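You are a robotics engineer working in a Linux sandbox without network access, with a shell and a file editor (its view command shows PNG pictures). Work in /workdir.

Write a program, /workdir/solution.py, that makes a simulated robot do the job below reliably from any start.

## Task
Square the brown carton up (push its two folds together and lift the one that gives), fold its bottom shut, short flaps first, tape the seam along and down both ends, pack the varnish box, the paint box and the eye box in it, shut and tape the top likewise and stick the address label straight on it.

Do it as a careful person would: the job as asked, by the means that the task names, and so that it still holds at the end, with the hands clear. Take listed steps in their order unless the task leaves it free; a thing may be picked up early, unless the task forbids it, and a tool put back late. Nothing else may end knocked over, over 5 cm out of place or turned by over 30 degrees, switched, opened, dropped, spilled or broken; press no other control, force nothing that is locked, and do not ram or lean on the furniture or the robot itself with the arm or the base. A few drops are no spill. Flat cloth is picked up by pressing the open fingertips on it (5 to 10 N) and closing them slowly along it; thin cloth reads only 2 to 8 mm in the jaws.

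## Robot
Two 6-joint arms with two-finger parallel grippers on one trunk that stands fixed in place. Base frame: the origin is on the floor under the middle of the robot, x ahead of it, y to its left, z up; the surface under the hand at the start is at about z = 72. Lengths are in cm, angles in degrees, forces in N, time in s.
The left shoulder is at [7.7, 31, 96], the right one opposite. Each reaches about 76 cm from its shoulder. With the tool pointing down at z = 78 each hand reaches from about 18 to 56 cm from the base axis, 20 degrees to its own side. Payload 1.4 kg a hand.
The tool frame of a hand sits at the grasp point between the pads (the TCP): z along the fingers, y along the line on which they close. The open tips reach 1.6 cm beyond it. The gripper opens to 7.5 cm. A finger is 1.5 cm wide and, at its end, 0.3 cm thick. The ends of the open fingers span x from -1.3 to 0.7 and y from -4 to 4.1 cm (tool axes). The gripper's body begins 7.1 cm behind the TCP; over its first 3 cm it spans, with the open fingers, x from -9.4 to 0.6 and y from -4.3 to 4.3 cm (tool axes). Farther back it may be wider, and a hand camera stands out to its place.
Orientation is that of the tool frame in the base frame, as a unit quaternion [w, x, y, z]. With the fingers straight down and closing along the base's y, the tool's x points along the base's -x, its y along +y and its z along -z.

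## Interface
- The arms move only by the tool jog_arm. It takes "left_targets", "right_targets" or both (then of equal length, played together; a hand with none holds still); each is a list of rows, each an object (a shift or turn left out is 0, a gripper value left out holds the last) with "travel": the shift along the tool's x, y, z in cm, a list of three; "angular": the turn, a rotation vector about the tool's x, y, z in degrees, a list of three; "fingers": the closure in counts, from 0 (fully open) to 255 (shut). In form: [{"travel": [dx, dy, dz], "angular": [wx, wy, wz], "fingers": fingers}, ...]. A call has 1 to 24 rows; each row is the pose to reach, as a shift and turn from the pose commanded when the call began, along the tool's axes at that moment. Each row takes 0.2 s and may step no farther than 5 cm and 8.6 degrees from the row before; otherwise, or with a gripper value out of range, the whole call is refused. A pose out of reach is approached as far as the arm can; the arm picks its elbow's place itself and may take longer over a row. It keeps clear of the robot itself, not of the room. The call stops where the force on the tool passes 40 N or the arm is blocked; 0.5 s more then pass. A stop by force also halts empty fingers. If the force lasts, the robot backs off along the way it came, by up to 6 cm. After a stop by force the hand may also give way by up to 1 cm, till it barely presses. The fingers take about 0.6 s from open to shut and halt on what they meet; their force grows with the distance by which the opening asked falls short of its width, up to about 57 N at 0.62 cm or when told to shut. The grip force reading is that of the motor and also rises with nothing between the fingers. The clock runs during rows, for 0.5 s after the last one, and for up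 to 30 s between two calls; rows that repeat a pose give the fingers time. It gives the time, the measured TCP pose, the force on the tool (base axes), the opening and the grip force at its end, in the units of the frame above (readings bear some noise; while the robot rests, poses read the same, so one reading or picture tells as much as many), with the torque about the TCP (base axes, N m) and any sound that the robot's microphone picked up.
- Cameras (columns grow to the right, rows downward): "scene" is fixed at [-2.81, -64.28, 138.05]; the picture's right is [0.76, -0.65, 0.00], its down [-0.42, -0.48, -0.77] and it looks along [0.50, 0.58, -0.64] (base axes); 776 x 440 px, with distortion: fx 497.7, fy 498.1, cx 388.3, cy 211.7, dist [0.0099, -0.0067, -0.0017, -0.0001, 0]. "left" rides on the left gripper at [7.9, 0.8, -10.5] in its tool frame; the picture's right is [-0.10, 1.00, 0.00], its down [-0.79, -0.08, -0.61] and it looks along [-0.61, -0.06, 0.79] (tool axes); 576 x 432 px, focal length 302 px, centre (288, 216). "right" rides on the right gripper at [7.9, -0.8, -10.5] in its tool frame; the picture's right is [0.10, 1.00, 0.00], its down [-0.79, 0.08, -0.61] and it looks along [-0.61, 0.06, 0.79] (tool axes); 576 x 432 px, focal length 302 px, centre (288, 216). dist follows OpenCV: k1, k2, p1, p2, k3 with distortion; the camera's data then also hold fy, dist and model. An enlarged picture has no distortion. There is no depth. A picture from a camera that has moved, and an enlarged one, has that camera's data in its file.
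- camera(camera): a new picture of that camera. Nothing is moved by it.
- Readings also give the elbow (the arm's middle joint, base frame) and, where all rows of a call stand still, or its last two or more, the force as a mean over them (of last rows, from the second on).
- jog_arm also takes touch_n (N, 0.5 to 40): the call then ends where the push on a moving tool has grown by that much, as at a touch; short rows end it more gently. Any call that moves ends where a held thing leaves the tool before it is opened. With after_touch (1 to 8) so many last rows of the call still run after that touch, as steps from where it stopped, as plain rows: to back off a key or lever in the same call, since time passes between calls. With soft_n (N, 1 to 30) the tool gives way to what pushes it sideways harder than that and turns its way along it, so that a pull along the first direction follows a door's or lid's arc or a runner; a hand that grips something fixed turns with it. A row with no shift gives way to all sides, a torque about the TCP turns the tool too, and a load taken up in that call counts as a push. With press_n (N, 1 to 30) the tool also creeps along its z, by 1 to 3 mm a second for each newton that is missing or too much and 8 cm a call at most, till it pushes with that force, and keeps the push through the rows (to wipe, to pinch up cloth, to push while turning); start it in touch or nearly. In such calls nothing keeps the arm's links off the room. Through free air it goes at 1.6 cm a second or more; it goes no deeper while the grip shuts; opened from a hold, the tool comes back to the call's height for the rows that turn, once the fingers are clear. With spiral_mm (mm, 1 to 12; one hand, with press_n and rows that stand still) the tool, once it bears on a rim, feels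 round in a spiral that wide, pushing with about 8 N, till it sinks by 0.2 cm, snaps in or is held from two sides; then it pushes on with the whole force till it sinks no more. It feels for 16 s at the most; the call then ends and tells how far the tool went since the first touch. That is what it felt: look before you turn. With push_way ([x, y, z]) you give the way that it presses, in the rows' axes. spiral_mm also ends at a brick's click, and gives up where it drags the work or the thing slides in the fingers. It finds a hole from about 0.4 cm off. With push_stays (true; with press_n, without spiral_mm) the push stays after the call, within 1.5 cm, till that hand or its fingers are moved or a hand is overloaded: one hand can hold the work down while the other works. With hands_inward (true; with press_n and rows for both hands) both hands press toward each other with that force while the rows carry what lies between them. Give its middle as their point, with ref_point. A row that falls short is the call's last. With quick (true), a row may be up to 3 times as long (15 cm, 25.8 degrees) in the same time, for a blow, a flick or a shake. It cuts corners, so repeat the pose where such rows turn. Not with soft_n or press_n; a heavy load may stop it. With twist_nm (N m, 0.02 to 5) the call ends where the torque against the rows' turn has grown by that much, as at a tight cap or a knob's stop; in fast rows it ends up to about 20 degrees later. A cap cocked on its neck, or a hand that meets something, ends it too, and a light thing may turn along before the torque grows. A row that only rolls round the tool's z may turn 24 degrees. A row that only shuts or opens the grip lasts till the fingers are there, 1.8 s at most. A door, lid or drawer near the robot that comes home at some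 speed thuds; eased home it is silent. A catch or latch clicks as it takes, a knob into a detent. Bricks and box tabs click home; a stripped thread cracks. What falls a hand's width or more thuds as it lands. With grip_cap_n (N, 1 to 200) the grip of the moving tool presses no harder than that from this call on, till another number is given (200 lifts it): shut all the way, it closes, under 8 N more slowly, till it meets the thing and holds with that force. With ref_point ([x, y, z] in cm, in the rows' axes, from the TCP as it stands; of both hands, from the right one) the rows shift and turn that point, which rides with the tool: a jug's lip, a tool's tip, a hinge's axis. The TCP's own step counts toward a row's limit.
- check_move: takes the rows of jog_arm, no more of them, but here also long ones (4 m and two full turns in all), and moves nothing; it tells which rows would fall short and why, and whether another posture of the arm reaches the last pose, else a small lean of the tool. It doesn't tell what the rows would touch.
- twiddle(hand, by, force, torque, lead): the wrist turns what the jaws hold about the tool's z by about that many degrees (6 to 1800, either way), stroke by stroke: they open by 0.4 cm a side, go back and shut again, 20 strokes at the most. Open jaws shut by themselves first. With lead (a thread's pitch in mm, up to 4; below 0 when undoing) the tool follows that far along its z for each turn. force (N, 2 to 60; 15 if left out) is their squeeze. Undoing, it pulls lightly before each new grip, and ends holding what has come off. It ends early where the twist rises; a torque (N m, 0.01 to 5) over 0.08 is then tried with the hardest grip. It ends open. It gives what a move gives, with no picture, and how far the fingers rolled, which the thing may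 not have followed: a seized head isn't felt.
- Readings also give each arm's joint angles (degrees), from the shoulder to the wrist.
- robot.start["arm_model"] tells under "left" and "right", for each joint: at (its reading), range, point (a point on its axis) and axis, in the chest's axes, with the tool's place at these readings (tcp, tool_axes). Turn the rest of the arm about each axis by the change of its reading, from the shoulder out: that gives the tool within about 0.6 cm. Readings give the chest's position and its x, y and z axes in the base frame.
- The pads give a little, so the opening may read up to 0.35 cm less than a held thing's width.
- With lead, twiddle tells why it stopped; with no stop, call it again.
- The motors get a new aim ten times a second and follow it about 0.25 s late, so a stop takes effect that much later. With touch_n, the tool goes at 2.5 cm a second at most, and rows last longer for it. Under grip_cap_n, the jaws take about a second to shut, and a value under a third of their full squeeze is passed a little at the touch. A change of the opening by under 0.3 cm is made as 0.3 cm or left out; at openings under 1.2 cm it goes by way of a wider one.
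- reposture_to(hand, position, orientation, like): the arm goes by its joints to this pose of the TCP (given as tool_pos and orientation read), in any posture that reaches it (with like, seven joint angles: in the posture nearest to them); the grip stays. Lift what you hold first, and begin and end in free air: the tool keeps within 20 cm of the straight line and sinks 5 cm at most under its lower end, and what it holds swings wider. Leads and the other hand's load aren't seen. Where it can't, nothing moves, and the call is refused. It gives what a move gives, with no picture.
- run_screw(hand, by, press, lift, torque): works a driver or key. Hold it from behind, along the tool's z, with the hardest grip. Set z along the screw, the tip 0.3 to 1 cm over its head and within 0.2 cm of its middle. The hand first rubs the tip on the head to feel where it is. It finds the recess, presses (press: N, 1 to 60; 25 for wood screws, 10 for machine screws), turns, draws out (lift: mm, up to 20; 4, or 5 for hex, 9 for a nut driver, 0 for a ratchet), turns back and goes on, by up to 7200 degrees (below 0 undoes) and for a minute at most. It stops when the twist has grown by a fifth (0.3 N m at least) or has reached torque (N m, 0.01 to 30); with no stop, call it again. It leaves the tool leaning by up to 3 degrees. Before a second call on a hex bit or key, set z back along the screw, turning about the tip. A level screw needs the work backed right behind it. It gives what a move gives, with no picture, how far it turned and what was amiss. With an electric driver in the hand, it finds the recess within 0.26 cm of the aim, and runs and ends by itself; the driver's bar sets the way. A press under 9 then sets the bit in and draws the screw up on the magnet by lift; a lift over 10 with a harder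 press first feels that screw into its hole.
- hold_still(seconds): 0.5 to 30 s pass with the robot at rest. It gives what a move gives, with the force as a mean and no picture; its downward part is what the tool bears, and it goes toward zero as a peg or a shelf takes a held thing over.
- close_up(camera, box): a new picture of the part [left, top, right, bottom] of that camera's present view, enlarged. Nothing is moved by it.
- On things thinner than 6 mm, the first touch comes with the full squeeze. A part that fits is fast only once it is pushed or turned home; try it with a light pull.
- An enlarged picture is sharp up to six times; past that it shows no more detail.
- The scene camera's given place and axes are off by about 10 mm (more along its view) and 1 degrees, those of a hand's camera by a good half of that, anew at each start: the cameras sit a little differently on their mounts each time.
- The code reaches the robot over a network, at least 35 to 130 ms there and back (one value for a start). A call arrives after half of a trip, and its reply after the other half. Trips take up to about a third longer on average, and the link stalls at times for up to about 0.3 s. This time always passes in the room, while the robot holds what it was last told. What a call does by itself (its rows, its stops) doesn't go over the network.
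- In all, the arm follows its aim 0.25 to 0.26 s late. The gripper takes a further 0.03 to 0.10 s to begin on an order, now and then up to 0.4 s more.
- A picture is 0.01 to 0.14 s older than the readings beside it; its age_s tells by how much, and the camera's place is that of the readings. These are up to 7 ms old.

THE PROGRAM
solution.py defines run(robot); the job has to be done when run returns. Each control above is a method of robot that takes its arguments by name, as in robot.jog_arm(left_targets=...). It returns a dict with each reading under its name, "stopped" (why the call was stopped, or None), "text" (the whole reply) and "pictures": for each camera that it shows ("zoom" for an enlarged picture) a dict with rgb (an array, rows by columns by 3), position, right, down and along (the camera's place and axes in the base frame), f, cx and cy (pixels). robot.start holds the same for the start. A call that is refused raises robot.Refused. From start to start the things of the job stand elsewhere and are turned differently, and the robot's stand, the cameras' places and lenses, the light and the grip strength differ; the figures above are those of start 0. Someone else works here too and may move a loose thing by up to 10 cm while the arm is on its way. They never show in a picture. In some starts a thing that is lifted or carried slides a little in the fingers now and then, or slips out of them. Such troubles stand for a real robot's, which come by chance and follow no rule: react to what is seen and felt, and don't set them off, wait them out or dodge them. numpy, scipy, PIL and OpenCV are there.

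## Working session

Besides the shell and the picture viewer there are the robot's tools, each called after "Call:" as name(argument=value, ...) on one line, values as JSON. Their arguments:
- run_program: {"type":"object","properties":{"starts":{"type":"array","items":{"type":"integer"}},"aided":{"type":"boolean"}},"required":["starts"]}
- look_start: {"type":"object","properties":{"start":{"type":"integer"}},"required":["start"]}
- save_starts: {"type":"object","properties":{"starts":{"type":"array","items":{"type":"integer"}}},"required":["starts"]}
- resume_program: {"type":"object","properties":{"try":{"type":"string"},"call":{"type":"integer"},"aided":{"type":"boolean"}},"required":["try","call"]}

Start 0 reads:
clock: 0.0
left_tool_pos: [27.46, 44.45, 100.88]
left_orientation: [0.001, -0.002, 1.0, 0.003]
left_contact_force: [-0.1, -0.5, -0.5]
left_moment: [-0.03, 0.03, 0.01]
left_finger_gap: 7.5
left_gripper_force: 0.0
left_joint angles: [-29.1, 5.3, 0.0, 92.6, 81.9, 90.3, -28.8]
left_elbow: [9.89, 32.1, 122.31]
right_tool_pos: [30.15, -14.61, 100.06]
right_orientation: [0.003, -0.002, 1.0, -0.003]
right_contact_force: [-0.1, 0.2, -1.1]
right_moment: [0.02, 0.0, 0.03]
right_finger_gap: 7.5
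right_gripper_force: 0.1
right_joint angles: [28.6, 11.4, 0.0, 87.2, 81.1, 90.4, 28.3]
right_elbow: [12.31, -26.5, 121.89]
chest position: [-0.0, 0.01, 96.0]
chest axes: [[1.0, -0.0004, 0.0], [0.0004, 1.0, 0.0], [0.0, 0.0, 1.0]]
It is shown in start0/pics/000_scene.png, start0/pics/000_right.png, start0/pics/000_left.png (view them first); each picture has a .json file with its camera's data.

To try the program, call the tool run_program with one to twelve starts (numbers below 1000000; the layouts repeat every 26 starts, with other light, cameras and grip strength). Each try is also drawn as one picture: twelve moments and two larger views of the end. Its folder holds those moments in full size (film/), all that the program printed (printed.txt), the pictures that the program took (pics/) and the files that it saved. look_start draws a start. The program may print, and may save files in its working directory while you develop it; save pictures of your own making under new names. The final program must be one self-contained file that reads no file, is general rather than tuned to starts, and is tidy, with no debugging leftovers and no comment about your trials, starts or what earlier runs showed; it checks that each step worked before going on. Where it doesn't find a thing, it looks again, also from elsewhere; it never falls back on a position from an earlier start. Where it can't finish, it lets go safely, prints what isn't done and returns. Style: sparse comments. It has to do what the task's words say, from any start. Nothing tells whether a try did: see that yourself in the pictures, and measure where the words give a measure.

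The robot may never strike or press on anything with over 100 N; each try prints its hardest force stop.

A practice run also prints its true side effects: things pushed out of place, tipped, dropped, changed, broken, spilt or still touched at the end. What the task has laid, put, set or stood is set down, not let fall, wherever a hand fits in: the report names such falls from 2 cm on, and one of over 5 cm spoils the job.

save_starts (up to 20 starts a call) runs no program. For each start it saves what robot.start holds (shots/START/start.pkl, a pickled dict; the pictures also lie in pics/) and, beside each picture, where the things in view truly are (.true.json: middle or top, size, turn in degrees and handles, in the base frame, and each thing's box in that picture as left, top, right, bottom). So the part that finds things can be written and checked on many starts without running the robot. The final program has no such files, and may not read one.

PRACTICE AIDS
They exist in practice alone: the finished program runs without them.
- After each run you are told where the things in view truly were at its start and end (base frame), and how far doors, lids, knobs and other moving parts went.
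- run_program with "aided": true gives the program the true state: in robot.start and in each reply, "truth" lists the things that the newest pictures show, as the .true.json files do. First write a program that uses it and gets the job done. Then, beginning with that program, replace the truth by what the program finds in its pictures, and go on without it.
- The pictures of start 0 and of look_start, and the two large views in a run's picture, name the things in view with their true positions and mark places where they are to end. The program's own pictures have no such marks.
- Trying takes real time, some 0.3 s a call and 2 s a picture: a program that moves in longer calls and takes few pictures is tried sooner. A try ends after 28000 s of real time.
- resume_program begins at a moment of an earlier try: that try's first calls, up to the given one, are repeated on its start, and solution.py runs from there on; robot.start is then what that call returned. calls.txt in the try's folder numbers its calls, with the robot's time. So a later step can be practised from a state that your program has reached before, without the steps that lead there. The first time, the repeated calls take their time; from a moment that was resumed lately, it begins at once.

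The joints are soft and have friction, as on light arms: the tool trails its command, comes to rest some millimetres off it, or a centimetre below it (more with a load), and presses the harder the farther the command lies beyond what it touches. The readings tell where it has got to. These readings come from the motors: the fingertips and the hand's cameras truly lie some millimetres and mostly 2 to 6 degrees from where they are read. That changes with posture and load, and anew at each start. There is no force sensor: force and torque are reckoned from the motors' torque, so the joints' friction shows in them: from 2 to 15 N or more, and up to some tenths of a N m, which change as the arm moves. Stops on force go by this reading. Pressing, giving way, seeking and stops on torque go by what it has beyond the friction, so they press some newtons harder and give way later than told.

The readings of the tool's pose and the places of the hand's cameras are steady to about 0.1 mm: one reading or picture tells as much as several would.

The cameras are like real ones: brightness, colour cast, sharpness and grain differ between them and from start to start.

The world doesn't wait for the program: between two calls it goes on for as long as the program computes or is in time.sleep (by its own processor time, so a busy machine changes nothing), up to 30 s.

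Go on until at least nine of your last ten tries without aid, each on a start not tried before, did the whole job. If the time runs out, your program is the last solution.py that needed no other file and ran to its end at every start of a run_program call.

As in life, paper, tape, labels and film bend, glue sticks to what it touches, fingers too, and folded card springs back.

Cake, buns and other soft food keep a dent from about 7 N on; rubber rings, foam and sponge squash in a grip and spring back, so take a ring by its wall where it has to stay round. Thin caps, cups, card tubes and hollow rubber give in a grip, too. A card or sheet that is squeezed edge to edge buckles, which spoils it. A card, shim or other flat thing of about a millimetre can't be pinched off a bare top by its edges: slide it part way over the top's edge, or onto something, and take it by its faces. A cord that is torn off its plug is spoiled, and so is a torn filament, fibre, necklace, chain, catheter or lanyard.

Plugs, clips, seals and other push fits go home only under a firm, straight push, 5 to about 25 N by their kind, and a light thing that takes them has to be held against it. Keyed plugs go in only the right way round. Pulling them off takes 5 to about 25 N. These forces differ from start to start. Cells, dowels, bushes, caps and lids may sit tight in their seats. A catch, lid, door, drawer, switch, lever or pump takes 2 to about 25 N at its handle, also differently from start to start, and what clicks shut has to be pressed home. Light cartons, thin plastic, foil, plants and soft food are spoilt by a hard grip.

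```bash
cd /workdir; ls -laR . | head -50; cat start0/pics/*.json; nproc; free -g; python3 -V; pip list 2>/dev/null
```

```text
.:
total 16
drwxr-xr-x  4 agent agent 4096 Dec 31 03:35 .
drwxr-xr-x 22 root  root  4096 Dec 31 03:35 ..
drwxr-xr-x  2 agent agent 4096 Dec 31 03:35 pics
drwxr-xr-x  3 agent agent 4096 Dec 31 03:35 start0

./pics:
total 8
drwxr-xr-x 2 agent agent 4096 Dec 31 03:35 .
drwxr-xr-x 4 agent agent 4096 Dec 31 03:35 ..

./start0:
total 12
drwxr-xr-x 3 agent agent 4096 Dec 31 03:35 .
drwxr-xr-x 4 agent agent 4096 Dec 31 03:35 ..
drwxr-xr-x 2 agent agent 4096 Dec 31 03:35 pics

./start0/pics:
total 1100
drwxr-xr-x 2 agent agent   4096 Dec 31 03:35 .
drwxr-xr-x 3 agent agent   4096 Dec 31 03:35 ..
-rw-r--r-- 1 agent agent    197 Jan  1  1970 000_left.json
-rw-r--r-- 1 agent agent 316723 Jan  1  1970 000_left.png
-rw-r--r-- 1 agent agent    197 Jan  1  1970 000_right.json
-rw-r--r-- 1 agent agent 319266 Jan  1  1970 000_right.png
-rw-r--r-- 1 agent agent    276 Jan  1  1970 000_scene.json
-rw-r--r-- 1 agent agent 464225 Jan  1  1970 000_scene.png
{"position": [19.49, 44.95, 111.24], "right": [0.0938, 0.9955, 0.0074], "down": [0.7865, -0.0787, 0.6125], "along": [0.6104, -0.0517, -0.7904], "f": 301.7, "cx": 288.0, "cy": 216.0, "age_s": 0.127}{"position": [22.18, -15.43, 110.57], "right": [-0.1011, 0.9948, -0.0046], "down": [0.783, 0.0824, 0.6165], "along": [0.6137, 0.0587, -0.7873], "f": 301.7, "cx": 288.0, "cy": 216.0, "age_s": 0.114}{"position": [-2.81, -64.28, 138.05], "right": [0.7561, -0.6545, 0.0], "down": [-0.4184, -0.4833, -0.769], "along": [0.5033, 0.5814, -0.6392], "f": 497.7, "cx": 388.3, "cy": 211.7, "fy": 498.1, "dist": [0.0099, -0.0067, -0.0017, -0.0001, 0], "model": "radial", "age_s": 0.119}2
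               total        used        free      shared  buff/cache   available
Mem:               3           0           3           0           0           3
Swap:              0           0           0
Python 3.13.15
```

View /workdir/start0/pics/000_scene.png

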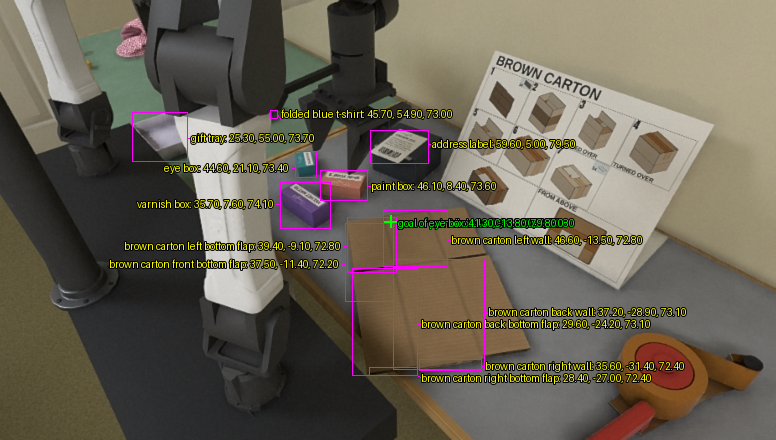

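View /workdir/start0/pics/000_right.png

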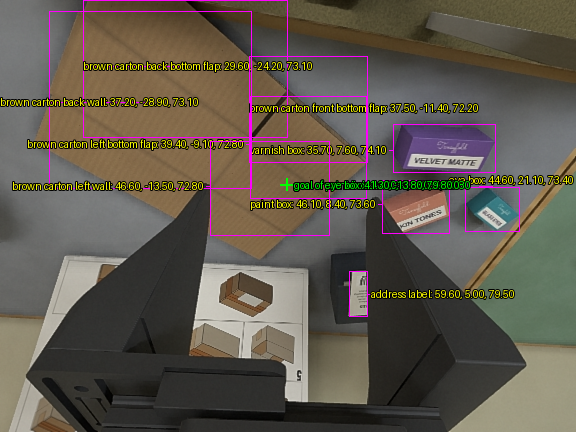

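View /workdir/start0/pics/000_left.png

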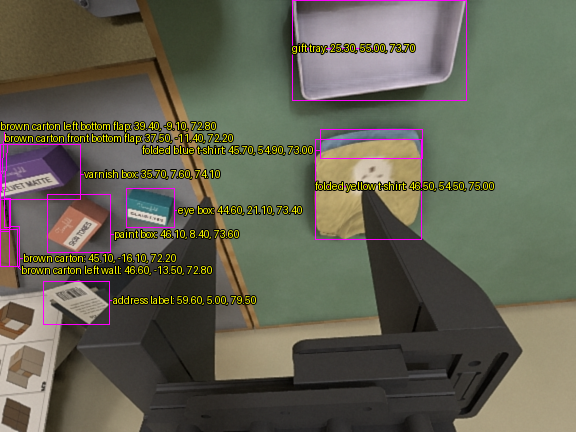

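Call:
save_starts(starts=[0,1,2,3,4,5,6,7,8,9,10,11,12])

```text
shots/0: start.pkl, pics/000_scene.true.json, pics/000_right.true.json, pics/000_left.true.json
shots/1: start.pkl, pics/000_scene.true.json, pics/000_right.true.json, pics/000_left.true.json
shots/2: start.pkl, pics/000_scene.true.json, pics/000_right.true.json, pics/000_left.true.json
shots/3: start.pkl, pics/000_scene.true.json, pics/000_right.true.json, pics/000_left.true.json
shots/4: start.pkl, pics/000_scene.true.json, pics/000_right.true.json, pics/000_left.true.json
shots/5: start.pkl, pics/000_scene.true.json, pics/000_right.true.json, pics/000_left.true.json
shots/6: start.pkl, pics/000_scene.true.json, pics/000_right.true.json, pics/000_left.true.json
shots/7: start.pkl, pics/000_scene.true.json, pics/000_right.true.json, pics/000_left.true.json
shots/8: start.pkl, pics/000_scene.true.json, pics/000_right.true.json, pics/000_left.true.json
shots/9: start.pkl, pics/000_scene.true.json, pics/000_right.true.json, pics/000_left.true.json
shots/10: start.pkl, pics/000_scene.true.json, pics/000_right.true.json, pics/000_left.true.json
shots/11: start.pkl, pics/000_scene.true.json, pics/000_right.true.json, pics/000_left.true.json
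shots/12: start.pkl, pics/000_scene.true.json, pics/000_right.true.json, pics/000_left.true.json
```

```bash
cd /workdir; python3 -c "
import numpy, scipy, cv2, PIL
print(numpy.__version__, scipy.__version__, cv2.__version__, PIL.__version__)"; python3 -c "import matplotlib" ; python3 -c "import mujoco"; ls -R shots | head -40
```

```text
2.3.5 1.16.1 4.12.0 12.3.0
shots:
0
1
10
11
12
2
3
4
5
6
7
8
9

shots/0:
pics
start.pkl

shots/0/pics:
000_left.json
000_left.png
000_left.true.json
000_right.json
000_right.png
000_right.true.json
000_scene.json
000_scene.png
000_scene.true.json

shots/1:
pics
start.pkl

shots/1/pics:
000_left.json
000_left.png
000_left.true.json
000_right.json
000_right.pngTraceback (most recent call last):
  File "<string>", line 1, in <module>
    import matplotlib
ModuleNotFoundError: No module named 'matplotlib'
```

```bash
cd /workdir; cat shots/0/pics/000_scene.true.json | python3 -m json.tool --compact | sed 's/},{/},\n{/g'; python3 -c "
import pickle
d=pickle.load(open('shots/0/start.pkl','rb'))
for k,v in d.items():
    if k=='pictures':
        for c,p in v.items(): print(c,{a:(b if a!='rgb' else b.shape) for a,b in p.items()})
    else: print(k,':',v)
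"
```

```text
{"time_s":0.0,"things":[{"name":"brown carton","centre":[45.1,-16.1,72.2],"size":[21.0,10.1,0.4],"yaw":-122.0,"tilt":0,"foot_top_z":[72.0,72.3]},
{"name":"varnish box","centre":[35.7,7.6,74.1],"size":[10.5,4.3,4.3],"yaw":95.0,"tilt":0,"foot_top_z":[72.0,76.3],"box":[280,182,330,228]},
{"name":"brown carton inside","top":[41.3,-13.8,79.8],"size":[19.8,13.8],"yaw":-122.0},
{"name":"paint box","centre":[46.1,8.4,73.6],"size":[9.0,5.0,3.2],"yaw":126.0,"tilt":0,"foot_top_z":[72.0,75.2],"box":[320,170,367,200]},
{"name":"eye box","centre":[44.6,21.1,73.4],"size":[6.2,4.0,2.8],"yaw":63.0,"tilt":0,"foot_top_z":[72.0,74.8],"box":[295,151,316,177]},
{"name":"address label","centre":[59.6,5.0,79.5],"size":[7.6,11.4,0.0],"yaw":-77.0,"tilt":0,"foot_top_z":[79.4,79.6],"box":[370,130,428,163]},
{"name":"brown carton back bottom flap","centre":[29.6,-24.2,73.1],"handles":[[25.3,-25.6,73.1]],"moves":"turns","axis":[-0.52,-0.85,0.0],"pivot":[32.9,-26.2,73.1],"now":0.0,"shut_open":[90.0,0.0],"box":[352,268,417,375]},
{"name":"brown carton front bottom flap","centre":[37.5,-11.4,72.2],"handles":[[36.7,-7.0,72.2]],"moves":"turns","axis":[0.52,0.85,0.0],"pivot":[40.7,-13.4,72.2],"now":0.0,"shut_open":[90.0,0.0],"box":[345,223,393,301]},
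{"name":"brown carton left bottom flap","centre":[39.4,-9.1,72.8],"handles":[[35.6,-9.6,72.9]],"moves":"turns","axis":[-0.52,-0.85,0.03],"pivot":[42.7,-11.1,72.8],"now":0.0,"shut_open":[90.0,0.0],"box":[347,217,396,272]},
{"name":"gift tray","centre":[25.3,55.0,73.7],"size":[17.0,11.0,3.5],"yaw":-90.0,"tilt":0,"foot_top_z":[72.0,75.5],"box":[132,112,187,161]},
{"name":"brown carton right bottom flap","centre":[28.4,-27.0,72.4],"handles":[[27.1,-23.4,72.4]],"moves":"turns","axis":[0.52,0.85,-0.03],"pivot":[31.7,-29.0,72.4],"now":-0.0,"shut_open":[90.0,0.0],"box":[369,367,417,375]},
{"name":"brown carton back wall","centre":[37.2,-28.9,73.1],"moves":"turns","axis":[-0.85,0.52,0.0],"pivot":[31.7,-37.8,72.9],"now":178.0,"shut_open":[90.0,0.0],"box":[393,259,484,369]},
{"name":"brown carton left wall","centre":[46.6,-13.5,72.8],"moves":"turns","axis":[-0.85,0.52,0.0],"pivot":[42.7,-19.9,72.9],"now":2.0,"shut_open":[90.0,0.0],"box":[383,210,447,266]},
{"name":"brown carton right wall","centre":[35.6,-31.4,72.4],"moves":"turns","axis":[-0.85,0.52,0.0],"pivot":[39.6,-25.0,72.3],"now":2.0,"shut_open":[90.0,0.0],"box":[419,359,481,370]},
{"name":"folded yellow t-shirt","centre":[46.5,54.5,75.0],"size":[16.3,17.8,2.0],"yaw":-89.0,"tilt":0,"foot_top_z":[73.8,76.2]},
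{"name":"folded blue t-shirt","centre":[45.7,54.9,73.0],"size":[16.3,17.8,2.0],"yaw":-91.0,"tilt":0,"foot_top_z":[71.8,74.2],"box":[270,110,277,118]}]}
stopped : None
text : clock: 0.0
left_tool_pos: [27.46, 44.45, 100.88]
left_orientation: [0.001, -0.002, 1.0, 0.003]
left_contact_force: [-0.1, -0.5, -0.5]
left_moment: [-0.03, 0.03, 0.01]
left_finger_gap: 7.5
left_gripper_force: 0.0
left_joint angles: [-29.1, 5.3, 0.0, 92.6, 81.9, 90.3, -28.8]
left_elbow: [9.89, 32.1, 122.31]
right_tool_pos: [30.15, -14.61, 100.06]
right_orientation: [0.003, -0.002, 1.0, -0.003]
right_contact_force: [-0.1, 0.2, -1.1]
right_moment: [0.02, 0.0, 0.03]
right_finger_gap: 7.5
right_gripper_force: 0.1
right_joint angles: [28.6, 11.4, 0.0, 87.2, 81.1, 90.4, 28.3]
right_elbow: [12.31, -26.5, 121.89]
chest position: [-0.0, 0.01, 96.0]
chest axes: [[1.0, -0.0004, 0.0], [0.0004, 1.0, 0.0], [0.0, 0.0, 1.0]]
clock : 0.0
left_tool_pos : [27.46, 44.45, 100.88]
left_orientation : [0.001, -0.002, 1.0, 0.003]
left_contact_force : [-0.1, -0.5, -0.5]
left_moment : [-0.03, 0.03, 0.01]
left_finger_gap : 7.5
left_gripper_force : 0.0
left_joint angles : [-29.1, 5.3, 0.0, 92.6, 81.9, 90.3, -28.8]
left_elbow : [9.89, 32.1, 122.31]
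right_tool_pos : [30.15, -14.61, 100.06]
right_orientation : [0.003, -0.002, 1.0, -0.003]
right_contact_force : [-0.1, 0.2, -1.1]
right_moment : [0.02, 0.0, 0.03]
right_finger_gap : 7.5
right_gripper_force : 0.1
right_joint angles : [28.6, 11.4, 0.0, 87.2, 81.1, 90.4, 28.3]
right_elbow : [12.31, -26.5, 121.89]
chest position : [-0.0, 0.01, 96.0]
chest axes : [[1.0, -0.0004, 0.0], [0.0004, 1.0, 0.0], [0.0, 0.0, 1.0]]
scene {'position': array([ -2.81, -64.28, 138.05]), 'right': array([ 0.7561, -0.6545,  0.    ]), 'down': array([-0.4184, -0.4833, -0.769 ]), 'along': array([ 0.5033,  0.5814, -0.6392]), 'f': 497.7, 'cx': 388.3, 'cy': 211.7, 'fy': 498.1, 'dist': array([ 0.0099, -0.0067, -0.0017, -0.0001,  0.    ]), 'model': 'radial', 'age_s': 0.119, 'rgb': (440, 776, 3)}
right {'position': array([ 22.18, -15.43, 110.57]), 'right': array([-0.1011,  0.9948, -0.0046]), 'down': array([0.783 , 0.0824, 0.6165]), 'along': array([ 0.6137,  0.0587, -0.7873]), 'f': 301.7, 'cx': 288.0, 'cy': 216.0, 'age_s': 0.114, 'rgb': (432, 576, 3)}
left {'position': array([ 19.49,  44.95, 111.24]), 'right': array([0.0938, 0.9955, 0.0074]), 'down': array([ 0.7865, -0.0787,  0.6125]), 'along': array([ 0.6104, -0.0517, -0.7904]), 'f': 301.7, 'cx': 288.0, 'cy': 216.0, 'age_s': 0.127, 'rgb': (432, 576, 3)}
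arm_model : {'left': {'at': [-29.08, 5.26, 0.0, 92.55, 81.91, 90.32, -28.81], 'range': [[-148.0, 173.0], [-88.0, 118.0], [0.0, 0.0], [2.0, 175.0], [-88.0, 88.0], [2.0, 178.0], [-118.0, 118.0]], 'point': [[6.0, 30.0, -4.09], [7.75, 30.97, 0.0], [7.75, 30.97, 0.0], [9.86, 32.15, 26.29], [31.79, 44.34, 28.9], [35.27, 46.28, 21.52], [31.83, 44.38, 17.97]], 'axis': [[0.0, 0.0, -1.0], [-0.486, 0.874, 0.0], [0.0, 0.0, 0.0], [-0.486, 0.874, 0.0], [-0.486, 0.874, 0.0], [0.874, 0.486, 0.0048], [-0.0015, -0.0072, 1.0]], 'slides': [False, False, False, False, False, False, False], 'tcp': [27.44, 44.46, 4.87], 'tool_axes': [[-1.0, -0.0047, -0.0015], [-0.0047, 1.0, 0.0071], [0.0015, 0.0072, -1.0]]}, 'right': {'at': [28.56, 11.42, 0.0, 87.25, 81.13, 90.4, 28.31], 'range': [[-148.0, 173.0], [-88.0, 118.0], [0.0, 0.0], [2.0, 175.0], [-88.0, 88.0], [2.0, 178.0], [-118.0, 118.0]], 'point': [[6.0, -30.0, -4.09], [7.76, -29.04, 0.0], [7.76, -29.04, 0.0], [12.35, -26.54, 25.88], [34.41, -14.53, 28.12], [37.91, -12.63, 20.73], [34.46, -14.54, 17.19]], 'axis': [[0.0, 0.0, 1.0], [-0.4781, 0.8783, 0.0], [0.0, 0.0, 0.0], [-0.4781, 0.8783, 0.0], [-0.4781, 0.8783, 0.0], [-0.8783, -0.4781, -0.0035], [0.0064, -0.0045, -1.0]], 'slides': [False, False, False, False, False, False, False], 'tcp': [30.14, -14.62, 4.06], 'tool_axes': [[-1.0, -0.0044, -0.0064], [-0.0044, 1.0, -0.0045], [0.0064, -0.0045, -1.0]]}}
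```

```bash
cd /workdir; python3 -c "
from PIL import Image
for g,rng in enumerate([range(0,6),range(6,12)]):
    W=Image.new('RGB',(776*2,440*3))
    for i,s in enumerate(rng):
        W.paste(Image.open(f'shots/{s}/pics/000_scene.png'),((i%2)*776,(i//2)*440))
    W.save(f'/tmp/m{g}.png')
"
```

```text
(no output)
```

View /tmp/m0.png

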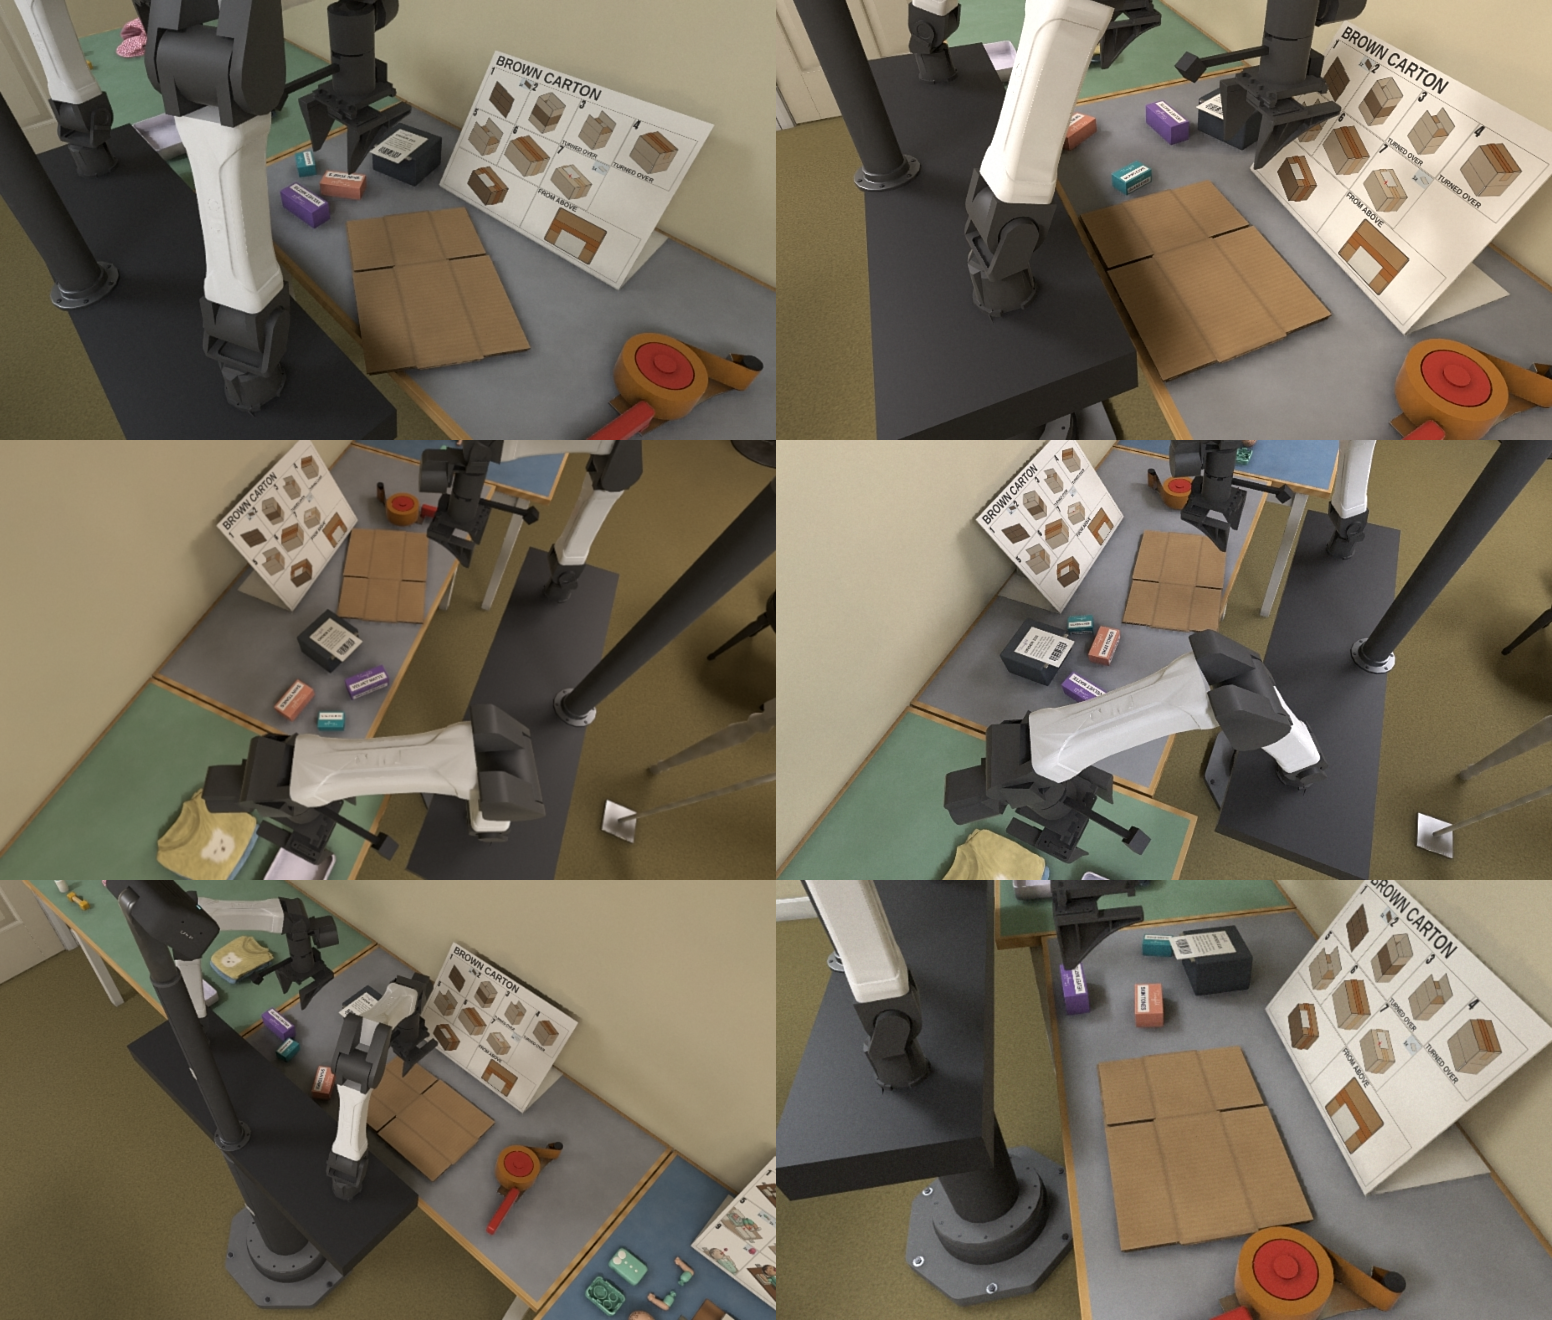

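View /tmp/m1.png

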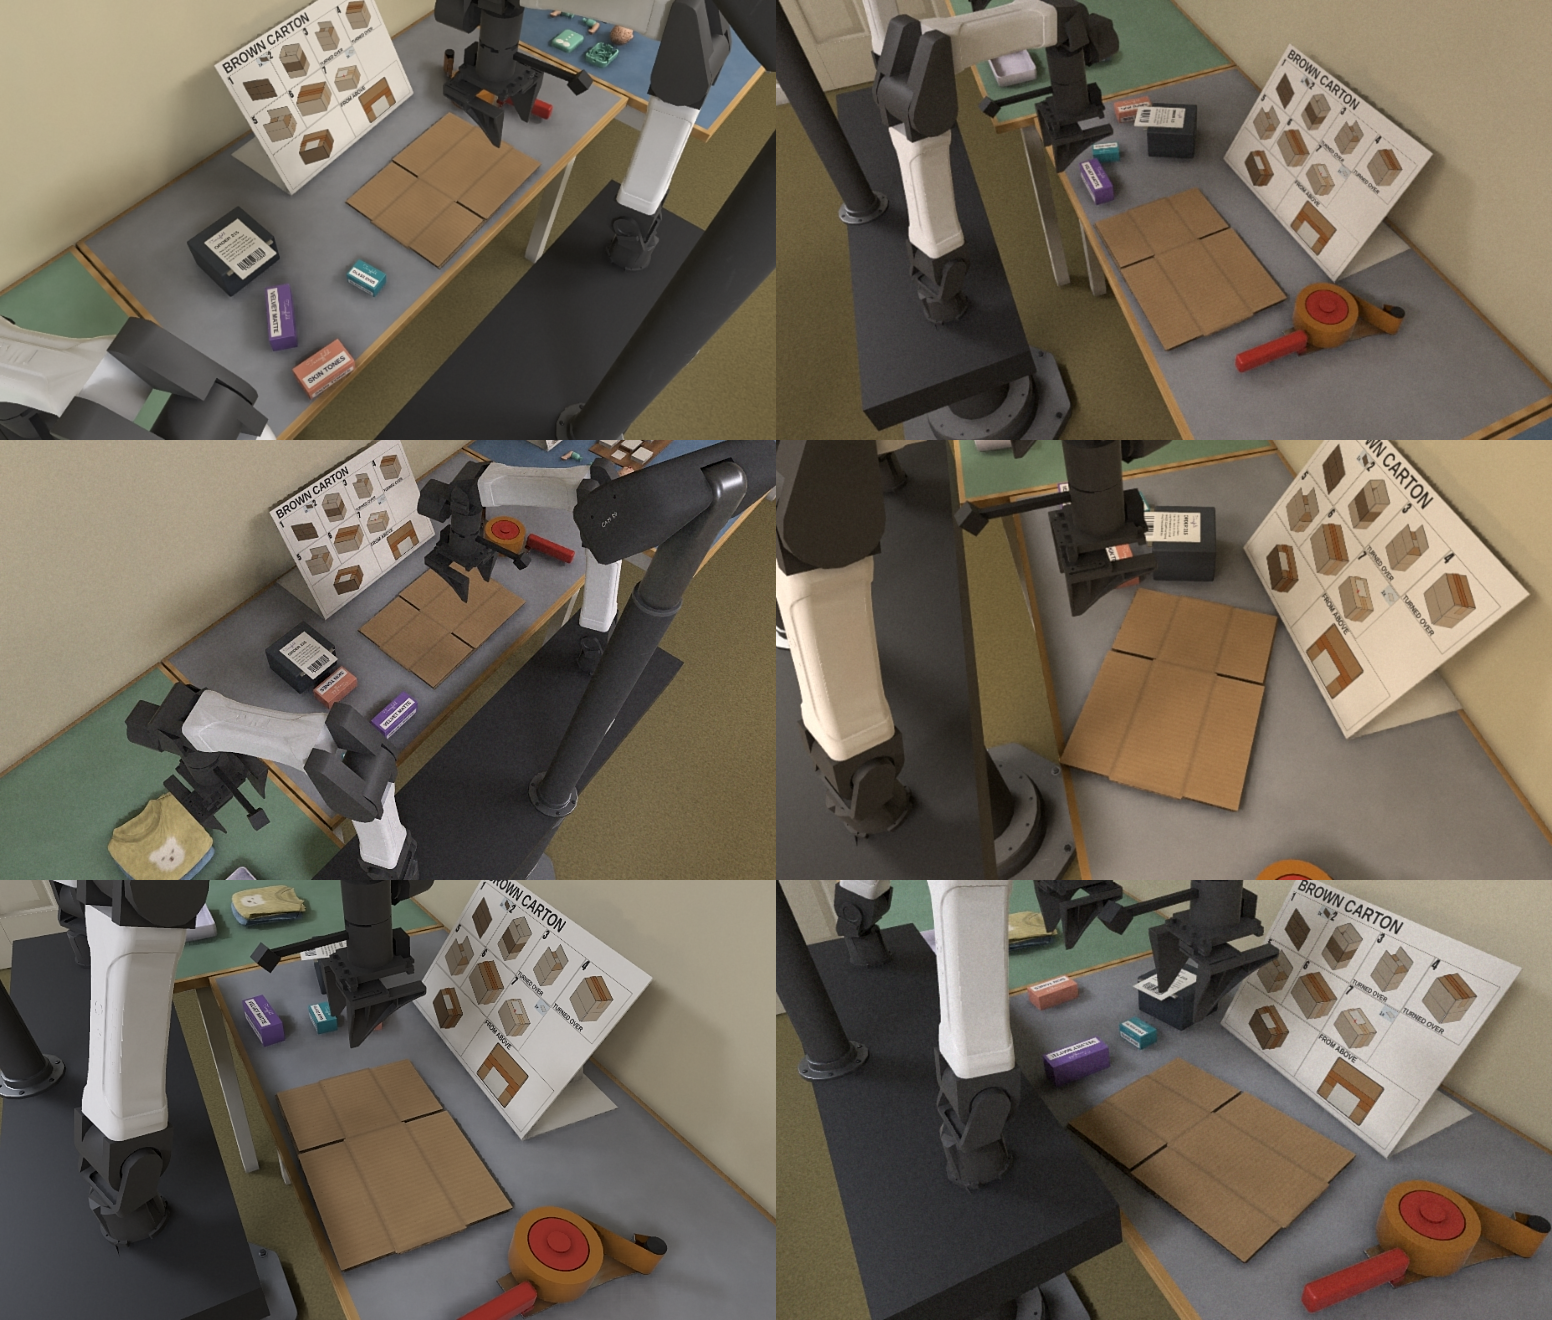

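Call:
save_starts(starts=[13,14,15,16,17,18,19,20,21,22,23,24,25])

```text
shots/13: start.pkl, pics/000_scene.true.json, pics/000_right.true.json, pics/000_left.true.json
shots/14: start.pkl, pics/000_scene.true.json, pics/000_right.true.json, pics/000_left.true.json
shots/15: start.pkl, pics/000_scene.true.json, pics/000_right.true.json, pics/000_left.true.json
shots/16: start.pkl, pics/000_scene.true.json, pics/000_right.true.json, pics/000_left.true.json
shots/17: start.pkl, pics/000_scene.true.json, pics/000_right.true.json, pics/000_left.true.json
shots/18: start.pkl, pics/000_scene.true.json, pics/000_right.true.json, pics/000_left.true.json
shots/19: start.pkl, pics/000_scene.true.json, pics/000_right.true.json, pics/000_left.true.json
shots/20: start.pkl, pics/000_scene.true.json, pics/000_right.true.json, pics/000_left.true.json
shots/21: start.pkl, pics/000_scene.true.json, pics/000_right.true.json, pics/000_left.true.json
shots/22: start.pkl, pics/000_scene.true.json, pics/000_right.true.json, pics/000_left.true.json
shots/23: start.pkl, pics/000_scene.true.json, pics/000_right.true.json, pics/000_left.true.json
shots/24: start.pkl, pics/000_scene.true.json, pics/000_right.true.json, pics/000_left.true.json
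shots/25: start.pkl, pics/000_scene.true.json, pics/000_right.true.json, pics/000_left.true.json
```

```bash
cd /workdir; cat > /tmp/tab.py <<'E'
import json,pickle,glob
allnames=set()
for s in range(26):
    T={}
    for c in ['scene','left','right']:
        try:
            for t in json.load(open(f'shots/{s}/pics/000_{c}.true.json'))['things']: T[t['name']]=t
        except Exception as e: print(e)
    allnames|=set(T)
    d=pickle.load(open(f'shots/{s}/start.pkl','rb'))
    def f(n):
        t=T.get(n)
        return f"{t['centre']} {t.get('yaw')}" if t else None
    print(s,'carton',f('brown carton'),T['brown carton']['size'],'| gun',[ (n,f(n),T[n].get('size')) for n in T if 'tape' in n or 'gun' in n],'| label',f('address label'))
    print('    ',f('varnish box'),f('paint box'),f('eye box'), 'L',d['left_tool_pos'],'R',d['right_tool_pos'], 'cam',d['pictures']['scene']['position'],d['pictures']['scene']['f'])
print(allnames)
E
python3 /tmp/tab.py
```

```text
0 carton [45.1, -16.1, 72.2] -122.0 [21.0, 10.1, 0.4] | gun [] | label [59.6, 5.0, 79.5] -77.0
     [35.7, 7.6, 74.1] 95.0 [46.1, 8.4, 73.6] 126.0 [44.6, 21.1, 73.4] 63.0 L [27.46, 44.45, 100.88] R [30.15, -14.61, 100.06] cam [ -2.81 -64.28 138.05] 497.7
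1 carton [33.5, -14.9, 72.2] -90.0 [21.0, 10.1, 0.4] | gun [] | label [57.1, 8.2, 79.5] -68.0
     [46.6, 15.1, 74.1] 96.0 [28.1, 20.5, 73.6] -146.0 [33.0, 0.7, 73.4] 19.0 L [31.5, 10.77, 93.62] R [39.29, -24.24, 93.51] cam [  5.9  -74.14 132.16] 543.5
2 carton [51.1, -21.3, 72.2] -70.0 [21.0, 10.1, 0.4] | gun [] | label [53.0, 3.0, 79.5] -104.0
     [41.7, 8.4, 74.1] -131.0 [56.0, 20.3, 73.6] 82.0 [45.1, 21.2, 73.4] 25.0 L [28.27, 43.32, 98.76] R [27.89, -18.59, 102.05] cam [ 18.55  46.26 164.41] 397.9
3 carton [43.1, -11.7, 72.2] -78.0 [21.0, 10.1, 0.4] | gun [] | label [64.3, 18.5, 79.5] -91.0
     [52.0, 23.8, 74.1] -13.0 [53.9, 9.9, 73.6] -84.0 [62.4, 6.1, 73.4] -154.0 L [33.26, 52.48, 93.47] R [31.15, -11.68, 98.31] cam [ 19.19  60.94 161.07] 425.6
4 carton [38.8, -14.5, 72.2] -90.0 [21.0, 10.1, 0.4] | gun [] | label [50.3, 12.0, 79.5] -90.0
     [31.3, 28.8, 74.1] 90.0 [27.0, 3.2, 73.6] -145.0 [27.3, 19.8, 73.4] -170.0 L [29.86, 15.18, 97.85] R [35.18, -17.13, 93.59] cam [-30.63 -81.35 216.52] 609.2Traceback (most recent call last):
  File "/tmp/tab.py", line 14, in <module>
    print(s,'carton',f('brown carton'),T['brown carton']['size'],'| gun',[ (n,f(n),T[n].get('size')) for n in T if 'tape' in n or 'gun' in n],'| label',f('address label'))
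                                       ~^^^^^^^^^^^^^^^^
KeyError: 'brown carton'
```

```bash
cd /workdir; sed -i "s/T\['brown carton'\]\['size'\],/T.get('brown carton',{}).get('size'),f('brown carton back wall'),/" /tmp/tab.py; python3 /tmp/tab.py
```

```text
0 carton [45.1, -16.1, 72.2] -122.0 [21.0, 10.1, 0.4] [37.2, -28.9, 73.1] None | gun [] | label [59.6, 5.0, 79.5] -77.0
     [35.7, 7.6, 74.1] 95.0 [46.1, 8.4, 73.6] 126.0 [44.6, 21.1, 73.4] 63.0 L [27.46, 44.45, 100.88] R [30.15, -14.61, 100.06] cam [ -2.81 -64.28 138.05] 497.7
1 carton [33.5, -14.9, 72.2] -90.0 [21.0, 10.1, 0.4] [33.4, -29.9, 73.1] None | gun [] | label [57.1, 8.2, 79.5] -68.0
     [46.6, 15.1, 74.1] 96.0 [28.1, 20.5, 73.6] -146.0 [33.0, 0.7, 73.4] 19.0 L [31.5, 10.77, 93.62] R [39.29, -24.24, 93.51] cam [  5.9  -74.14 132.16] 543.5
2 carton [51.1, -21.3, 72.2] -70.0 [21.0, 10.1, 0.4] None | gun [] | label [53.0, 3.0, 79.5] -104.0
     [41.7, 8.4, 74.1] -131.0 [56.0, 20.3, 73.6] 82.0 [45.1, 21.2, 73.4] 25.0 L [28.27, 43.32, 98.76] R [27.89, -18.59, 102.05] cam [ 18.55  46.26 164.41] 397.9
3 carton [43.1, -11.7, 72.2] -78.0 [21.0, 10.1, 0.4] [46.2, -26.4, 73.1] None | gun [] | label [64.3, 18.5, 79.5] -91.0
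     [52.0, 23.8, 74.1] -13.0 [53.9, 9.9, 73.6] -84.0 [62.4, 6.1, 73.4] -154.0 L [33.26, 52.48, 93.47] R [31.15, -11.68, 98.31] cam [ 19.19  60.94 161.07] 425.6
4 carton [38.8, -14.5, 72.2] -90.0 [21.0, 10.1, 0.4] [38.8, -29.5, 73.1] None | gun [] | label [50.3, 12.0, 79.5] -90.0
     [31.3, 28.8, 74.1] 90.0 [27.0, 3.2, 73.6] -145.0 [27.3, 19.8, 73.4] -170.0 L [29.86, 15.18, 97.85] R [35.18, -17.13, 93.59] cam [-30.63 -81.35 216.52] 609.2
5 carton None None [43.6, -44.9, 73.1] None | gun [] | label [55.3, 2.0, 79.5] -90.0
     [30.2, 0.6, 74.1] 90.0 [43.2, -6.7, 73.6] -99.0 [48.9, 13.3, 73.4] 163.0 L [38.89, 42.01, 93.48] R [29.77, -25.82, 99.86] cam [ 28.82 -89.05 137.56] 559.9
6 carton [44.9, -24.4, 72.2] -89.0 [21.0, 10.1, 0.4] [45.2, -39.4, 73.1] None | gun [] | label [59.0, 10.3, 79.5] -91.0
     [45.6, 13.1, 74.1] 144.0 [33.2, 14.5, 73.6] -100.0 [40.5, -3.1, 73.4] -171.0 L [36.96, 45.91, 93.56] R [29.61, -26.36, 102.17] cam [ -2.12  35.45 164.48] 578.9
7 carton [49.6, -18.6, 72.2] -88.0 [21.0, 10.1, 0.4] [50.2, -33.6, 73.1] None | gun [] | label [60.9, 11.3, 79.5] -119.0
     [41.1, 1.8, 74.1] -89.0 [59.0, 24.7, 73.6] -7.0 [46.8, 11.5, 73.4] 164.0 L [27.88, 44.27, 100.64] R [29.82, -15.05, 99.22] cam [ 15.65 -99.13 164.28] 609.2
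8 carton [43.8, -19.5, 72.2] -90.0 [21.0, 10.1, 0.4] [43.8, -34.5, 73.1] None | gun [] | label [55.3, 7.0, 79.5] -90.0
     [32.3, 3.0, 74.1] -90.0 [47.5, 6.6, 73.6] 90.0 [30.8, 15.9, 73.4] 61.0 L [28.55, 42.52, 99.07] R [32.74, -22.43, 95.81] cam [-14.06  52.86 192.52] 609.2
9 carton None None [40.9, -21.5, 73.1] None | gun [] | label [51.1, 12.8, 79.5] -108.0
     [36.5, 29.6, 74.1] -94.0 [41.8, 12.4, 73.6] -89.0 [48.6, 26.8, 73.4] 93.0 L [28.72, 16.96, 98.6] R [31.24, -11.59, 95.82] cam [ 28.96 -60.92 145.59] 557.6
10 carton None None [39.1, -28.8, 73.1] None | gun [] | label [48.9, 28.0, 79.5] -102.0
     [31.1, 16.1, 74.1] -85.0 [51.0, 11.6, 73.6] 73.0 [42.2, 13.2, 73.4] -93.0 L [26.23, 46.2, 99.6] R [36.27, -15.52, 93.55] cam [ 16.57 -71.84 135.63] 542.2
11 carton [36.2, -22.4, 72.2] -78.0 [21.0, 10.1, 0.4] [39.3, -37.0, 73.1] None | gun [] | label [52.6, 3.8, 79.5] -76.0
     [29.5, -2.9, 74.1] -179.0 [36.2, 22.4, 73.6] -175.0 [43.4, -0.1, 73.4] -81.0 L [32.87, 6.32, 93.67] R [33.93, -28.13, 97.69] cam [ -0.22 -78.31 131.98] 565.4
12 carton [43.1, -21.8, 72.2] -89.0 [21.0, 10.1, 0.4] [43.3, -36.7, 73.1] None | gun [] | label [60.3, 7.0, 79.5] -90.0
     [35.6, 11.2, 74.1] 140.0 [40.3, -2.4, 73.6] -154.0 [38.3, 23.2, 73.4] 108.0 L [32.86, 7.36, 93.88] R [32.43, -22.19, 96.73] cam [ 12.55 -90.15 178.17] 609.2
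13 carton [36.3, -5.8, 72.2] -80.0 [21.0, 10.1, 0.4] [38.8, -20.5, 73.1] None | gun [] | label [57.8, 16.0, 79.5] -79.0
     [31.8, 23.4, 74.1] -7.0 [39.4, 12.9, 73.6] 85.0 [43.6, 26.8, 73.4] -158.0 L [35.2, 18.21, 93.53] R [37.07, -13.34, 93.52] cam [-1.6000e-01  2.1390e+01  1.9882e+02] 609.2
14 carton [39.7, -0.2, 72.2] -98.0 [21.0, 10.1, 0.4] [37.6, -15.1, 73.1] None | gun [] | label [50.3, 22.0, 79.5] -90.0
     [27.3, 18.0, 74.1] -90.0 [35.8, 18.0, 73.6] -90.0 [38.3, 27.7, 73.4] -127.0 L [33.98, 26.59, 101.03] R [27.23, -2.0, 93.52] cam [ 21.25 -69.05 131.67] 582.5
15 carton [46.9, -17.4, 72.2] -89.0 [21.0, 10.1, 0.4] [47.1, -32.4, 73.1] None | gun [] | label [67.8, 10.3, 79.5] -119.0
     [40.9, 2.4, 74.1] -89.0 [55.0, 10.5, 73.6] 170.0 [44.9, 22.5, 73.4] -134.0 L [27.56, 44.13, 100.02] R [30.62, -13.37, 95.71] cam [ 25.07 -71.36 142.77] 571.1
16 carton [45.9, -14.9, 72.2] -92.0 [21.0, 10.1, 0.4] [45.4, -29.9, 73.1] None | gun [] | label [64.6, 15.3, 79.5] -107.0
     [44.3, 14.1, 74.1] 21.0 [41.7, 5.4, 73.6] 4.0 [37.9, 28.9, 73.4] -117.0 L [26.69, 45.54, 97.89] R [30.82, -12.12, 96.87] cam [ 23.02  51.58 163.07] 609.2
17 carton [44.2, -21.9, 72.2] -89.0 [21.0, 10.1, 0.4] [44.4, -36.8, 73.1] None | gun [] | label [53.9, 5.5, 79.5] -100.0
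     [30.0, -2.8, 74.1] -49.0 [42.0, -3.2, 73.6] -49.0 [32.9, 14.6, 73.4] -34.0 L [27.03, 4.63, 93.62] R [33.93, -30.91, 95.76] cam [ 15.25 -71.55 143.64] 591.2
18 carton [36.5, -6.1, 72.2] -65.0 [21.0, 10.1, 0.4] [42.9, -19.7, 73.1] None | gun [] | label [50.2, 28.8, 79.5] -58.0
     [31.4, 13.3, 74.1] 88.0 [44.9, 14.2, 73.6] 138.0 [31.9, 31.7, 73.4] 112.0 L [36.25, 24.18, 95.7] R [32.45, -7.18, 93.54] cam [ 21.24 -71.43 136.31] 575.8
19 carton [43.3, -9.9, 72.2] -83.0 [21.0, 10.1, 0.4] [45.2, -24.8, 73.1] None | gun [] | label [60.2, 12.8, 79.5] -55.0
     [45.2, 23.3, 74.1] -121.0 [43.2, 9.4, 73.6] 11.0 [33.2, 12.4, 73.4] 169.0 L [29.88, 15.29, 99.73] R [30.23, -14.34, 96.92] cam [ 30.6   68.58 132.84] 596.7
20 carton [42.6, -10.4, 72.2] -77.0 [21.0, 10.1, 0.4] [46.0, -25.0, 73.1] None | gun [] | label [67.5, 13.2, 79.5] -78.0
     [39.9, 21.1, 74.1] -48.0 [59.2, 30.7, 73.6] -127.0 [49.0, 9.4, 73.4] -17.0 L [36.25, 20.44, 93.51] R [26.58, -7.58, 101.46] cam [ 35.92 -74.45 137.33] 564.7
21 carton [38.8, -9.5, 72.2] -90.0 [21.0, 10.1, 0.4] [38.8, -24.5, 73.1] None | gun [] | label [50.3, 17.0, 79.5] -90.0
     [43.4, 30.1, 74.1] -133.0 [47.1, 6.2, 73.6] 173.0 [28.7, 28.7, 73.4] 164.0 L [24.68, 48.32, 98.02] R [31.99, -9.24, 93.59] cam [  1.32 -65.66 134.56] 588.9
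22 carton [46.3, -10.1, 72.2] -88.0 [21.0, 10.1, 0.4] [46.9, -25.1, 73.1] None | gun [] | label [66.5, 16.1, 79.5] -102.0
     [47.1, 16.2, 74.1] 124.0 [56.5, 15.9, 73.6] 98.0 [48.8, 31.8, 73.4] -75.0 L [28.55, 17.65, 102.07] R [25.53, -9.61, 100.78] cam [-18.84 -81.42 210.76] 609.2
23 carton [48.2, -0.7, 72.2] -94.0 [21.0, 10.1, 0.4] [47.2, -15.6, 73.1] None | gun [] | label [58.6, 21.2, 79.5] -105.0
     [48.3, 22.5, 74.1] -103.0 [53.8, 37.2, 73.6] -104.0 [39.9, 36.1, 73.4] 145.0 L [31.88, 23.78, 99.27] R [27.24, -2.85, 96.54] cam [ 21.05 -65.23 178.76] 609.2
24 carton [43.3, -13.1, 72.2] -65.0 [21.0, 10.1, 0.4] [49.6, -26.7, 73.1] None | gun [] | label [60.7, 15.4, 79.5] -72.0
     [46.8, 12.7, 74.1] -133.0 [35.9, 21.4, 73.6] -94.0 [47.2, 27.0, 73.4] 14.0 L [32.52, 52.99, 93.85] R [35.92, -16.35, 93.6] cam [  7.6   50.04 167.71] 411.1
25 carton [38.8, -19.5, 72.2] -90.0 [21.0, 10.1, 0.4] [38.8, -34.5, 73.1] None | gun [] | label [50.3, 7.0, 79.5] -90.0
     [27.7, -1.8, 74.1] -62.0 [38.4, -1.2, 73.6] -148.0 [38.5, 21.2, 73.4] 71.0 L [26.61, 6.05, 100.28] R [32.96, -22.11, 93.52] cam [ 12.81 -70.09 147.51] 603.4
{'brown carton left top flap', 'folded blue t-shirt', 'brown carton right top flap', 'varnish box', 'brown carton right bottom flap', 'paint box', 'brown carton back wall', 'brown carton inside', 'brown carton front top flap', 'brown carton back top flap', 'eye box', 'leaflet', 'brown carton', 'brown carton left bottom flap', 'brown carton front bottom flap', 'brown carton left wall', 'brown carton right wall', 'label feeder', 'gift tray', 'folded yellow t-shirt', 'address label', 'brown carton back bottom flap'}
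```

```bash
cd /workdir; python3 -c "
from PIL import Image
for g,rng in enumerate([range(12,18),range(18,26)]):
    W=Image.new('RGB',(776*2,440*((len(rng)+1)//2)))
    for i,s in enumerate(rng):
        W.paste(Image.open(f'shots/{s}/pics/000_scene.png'),((i%2)*776,(i//2)*440))
    W.save(f'/tmp/m{g}.png')
"
```

```text
(no output)
```

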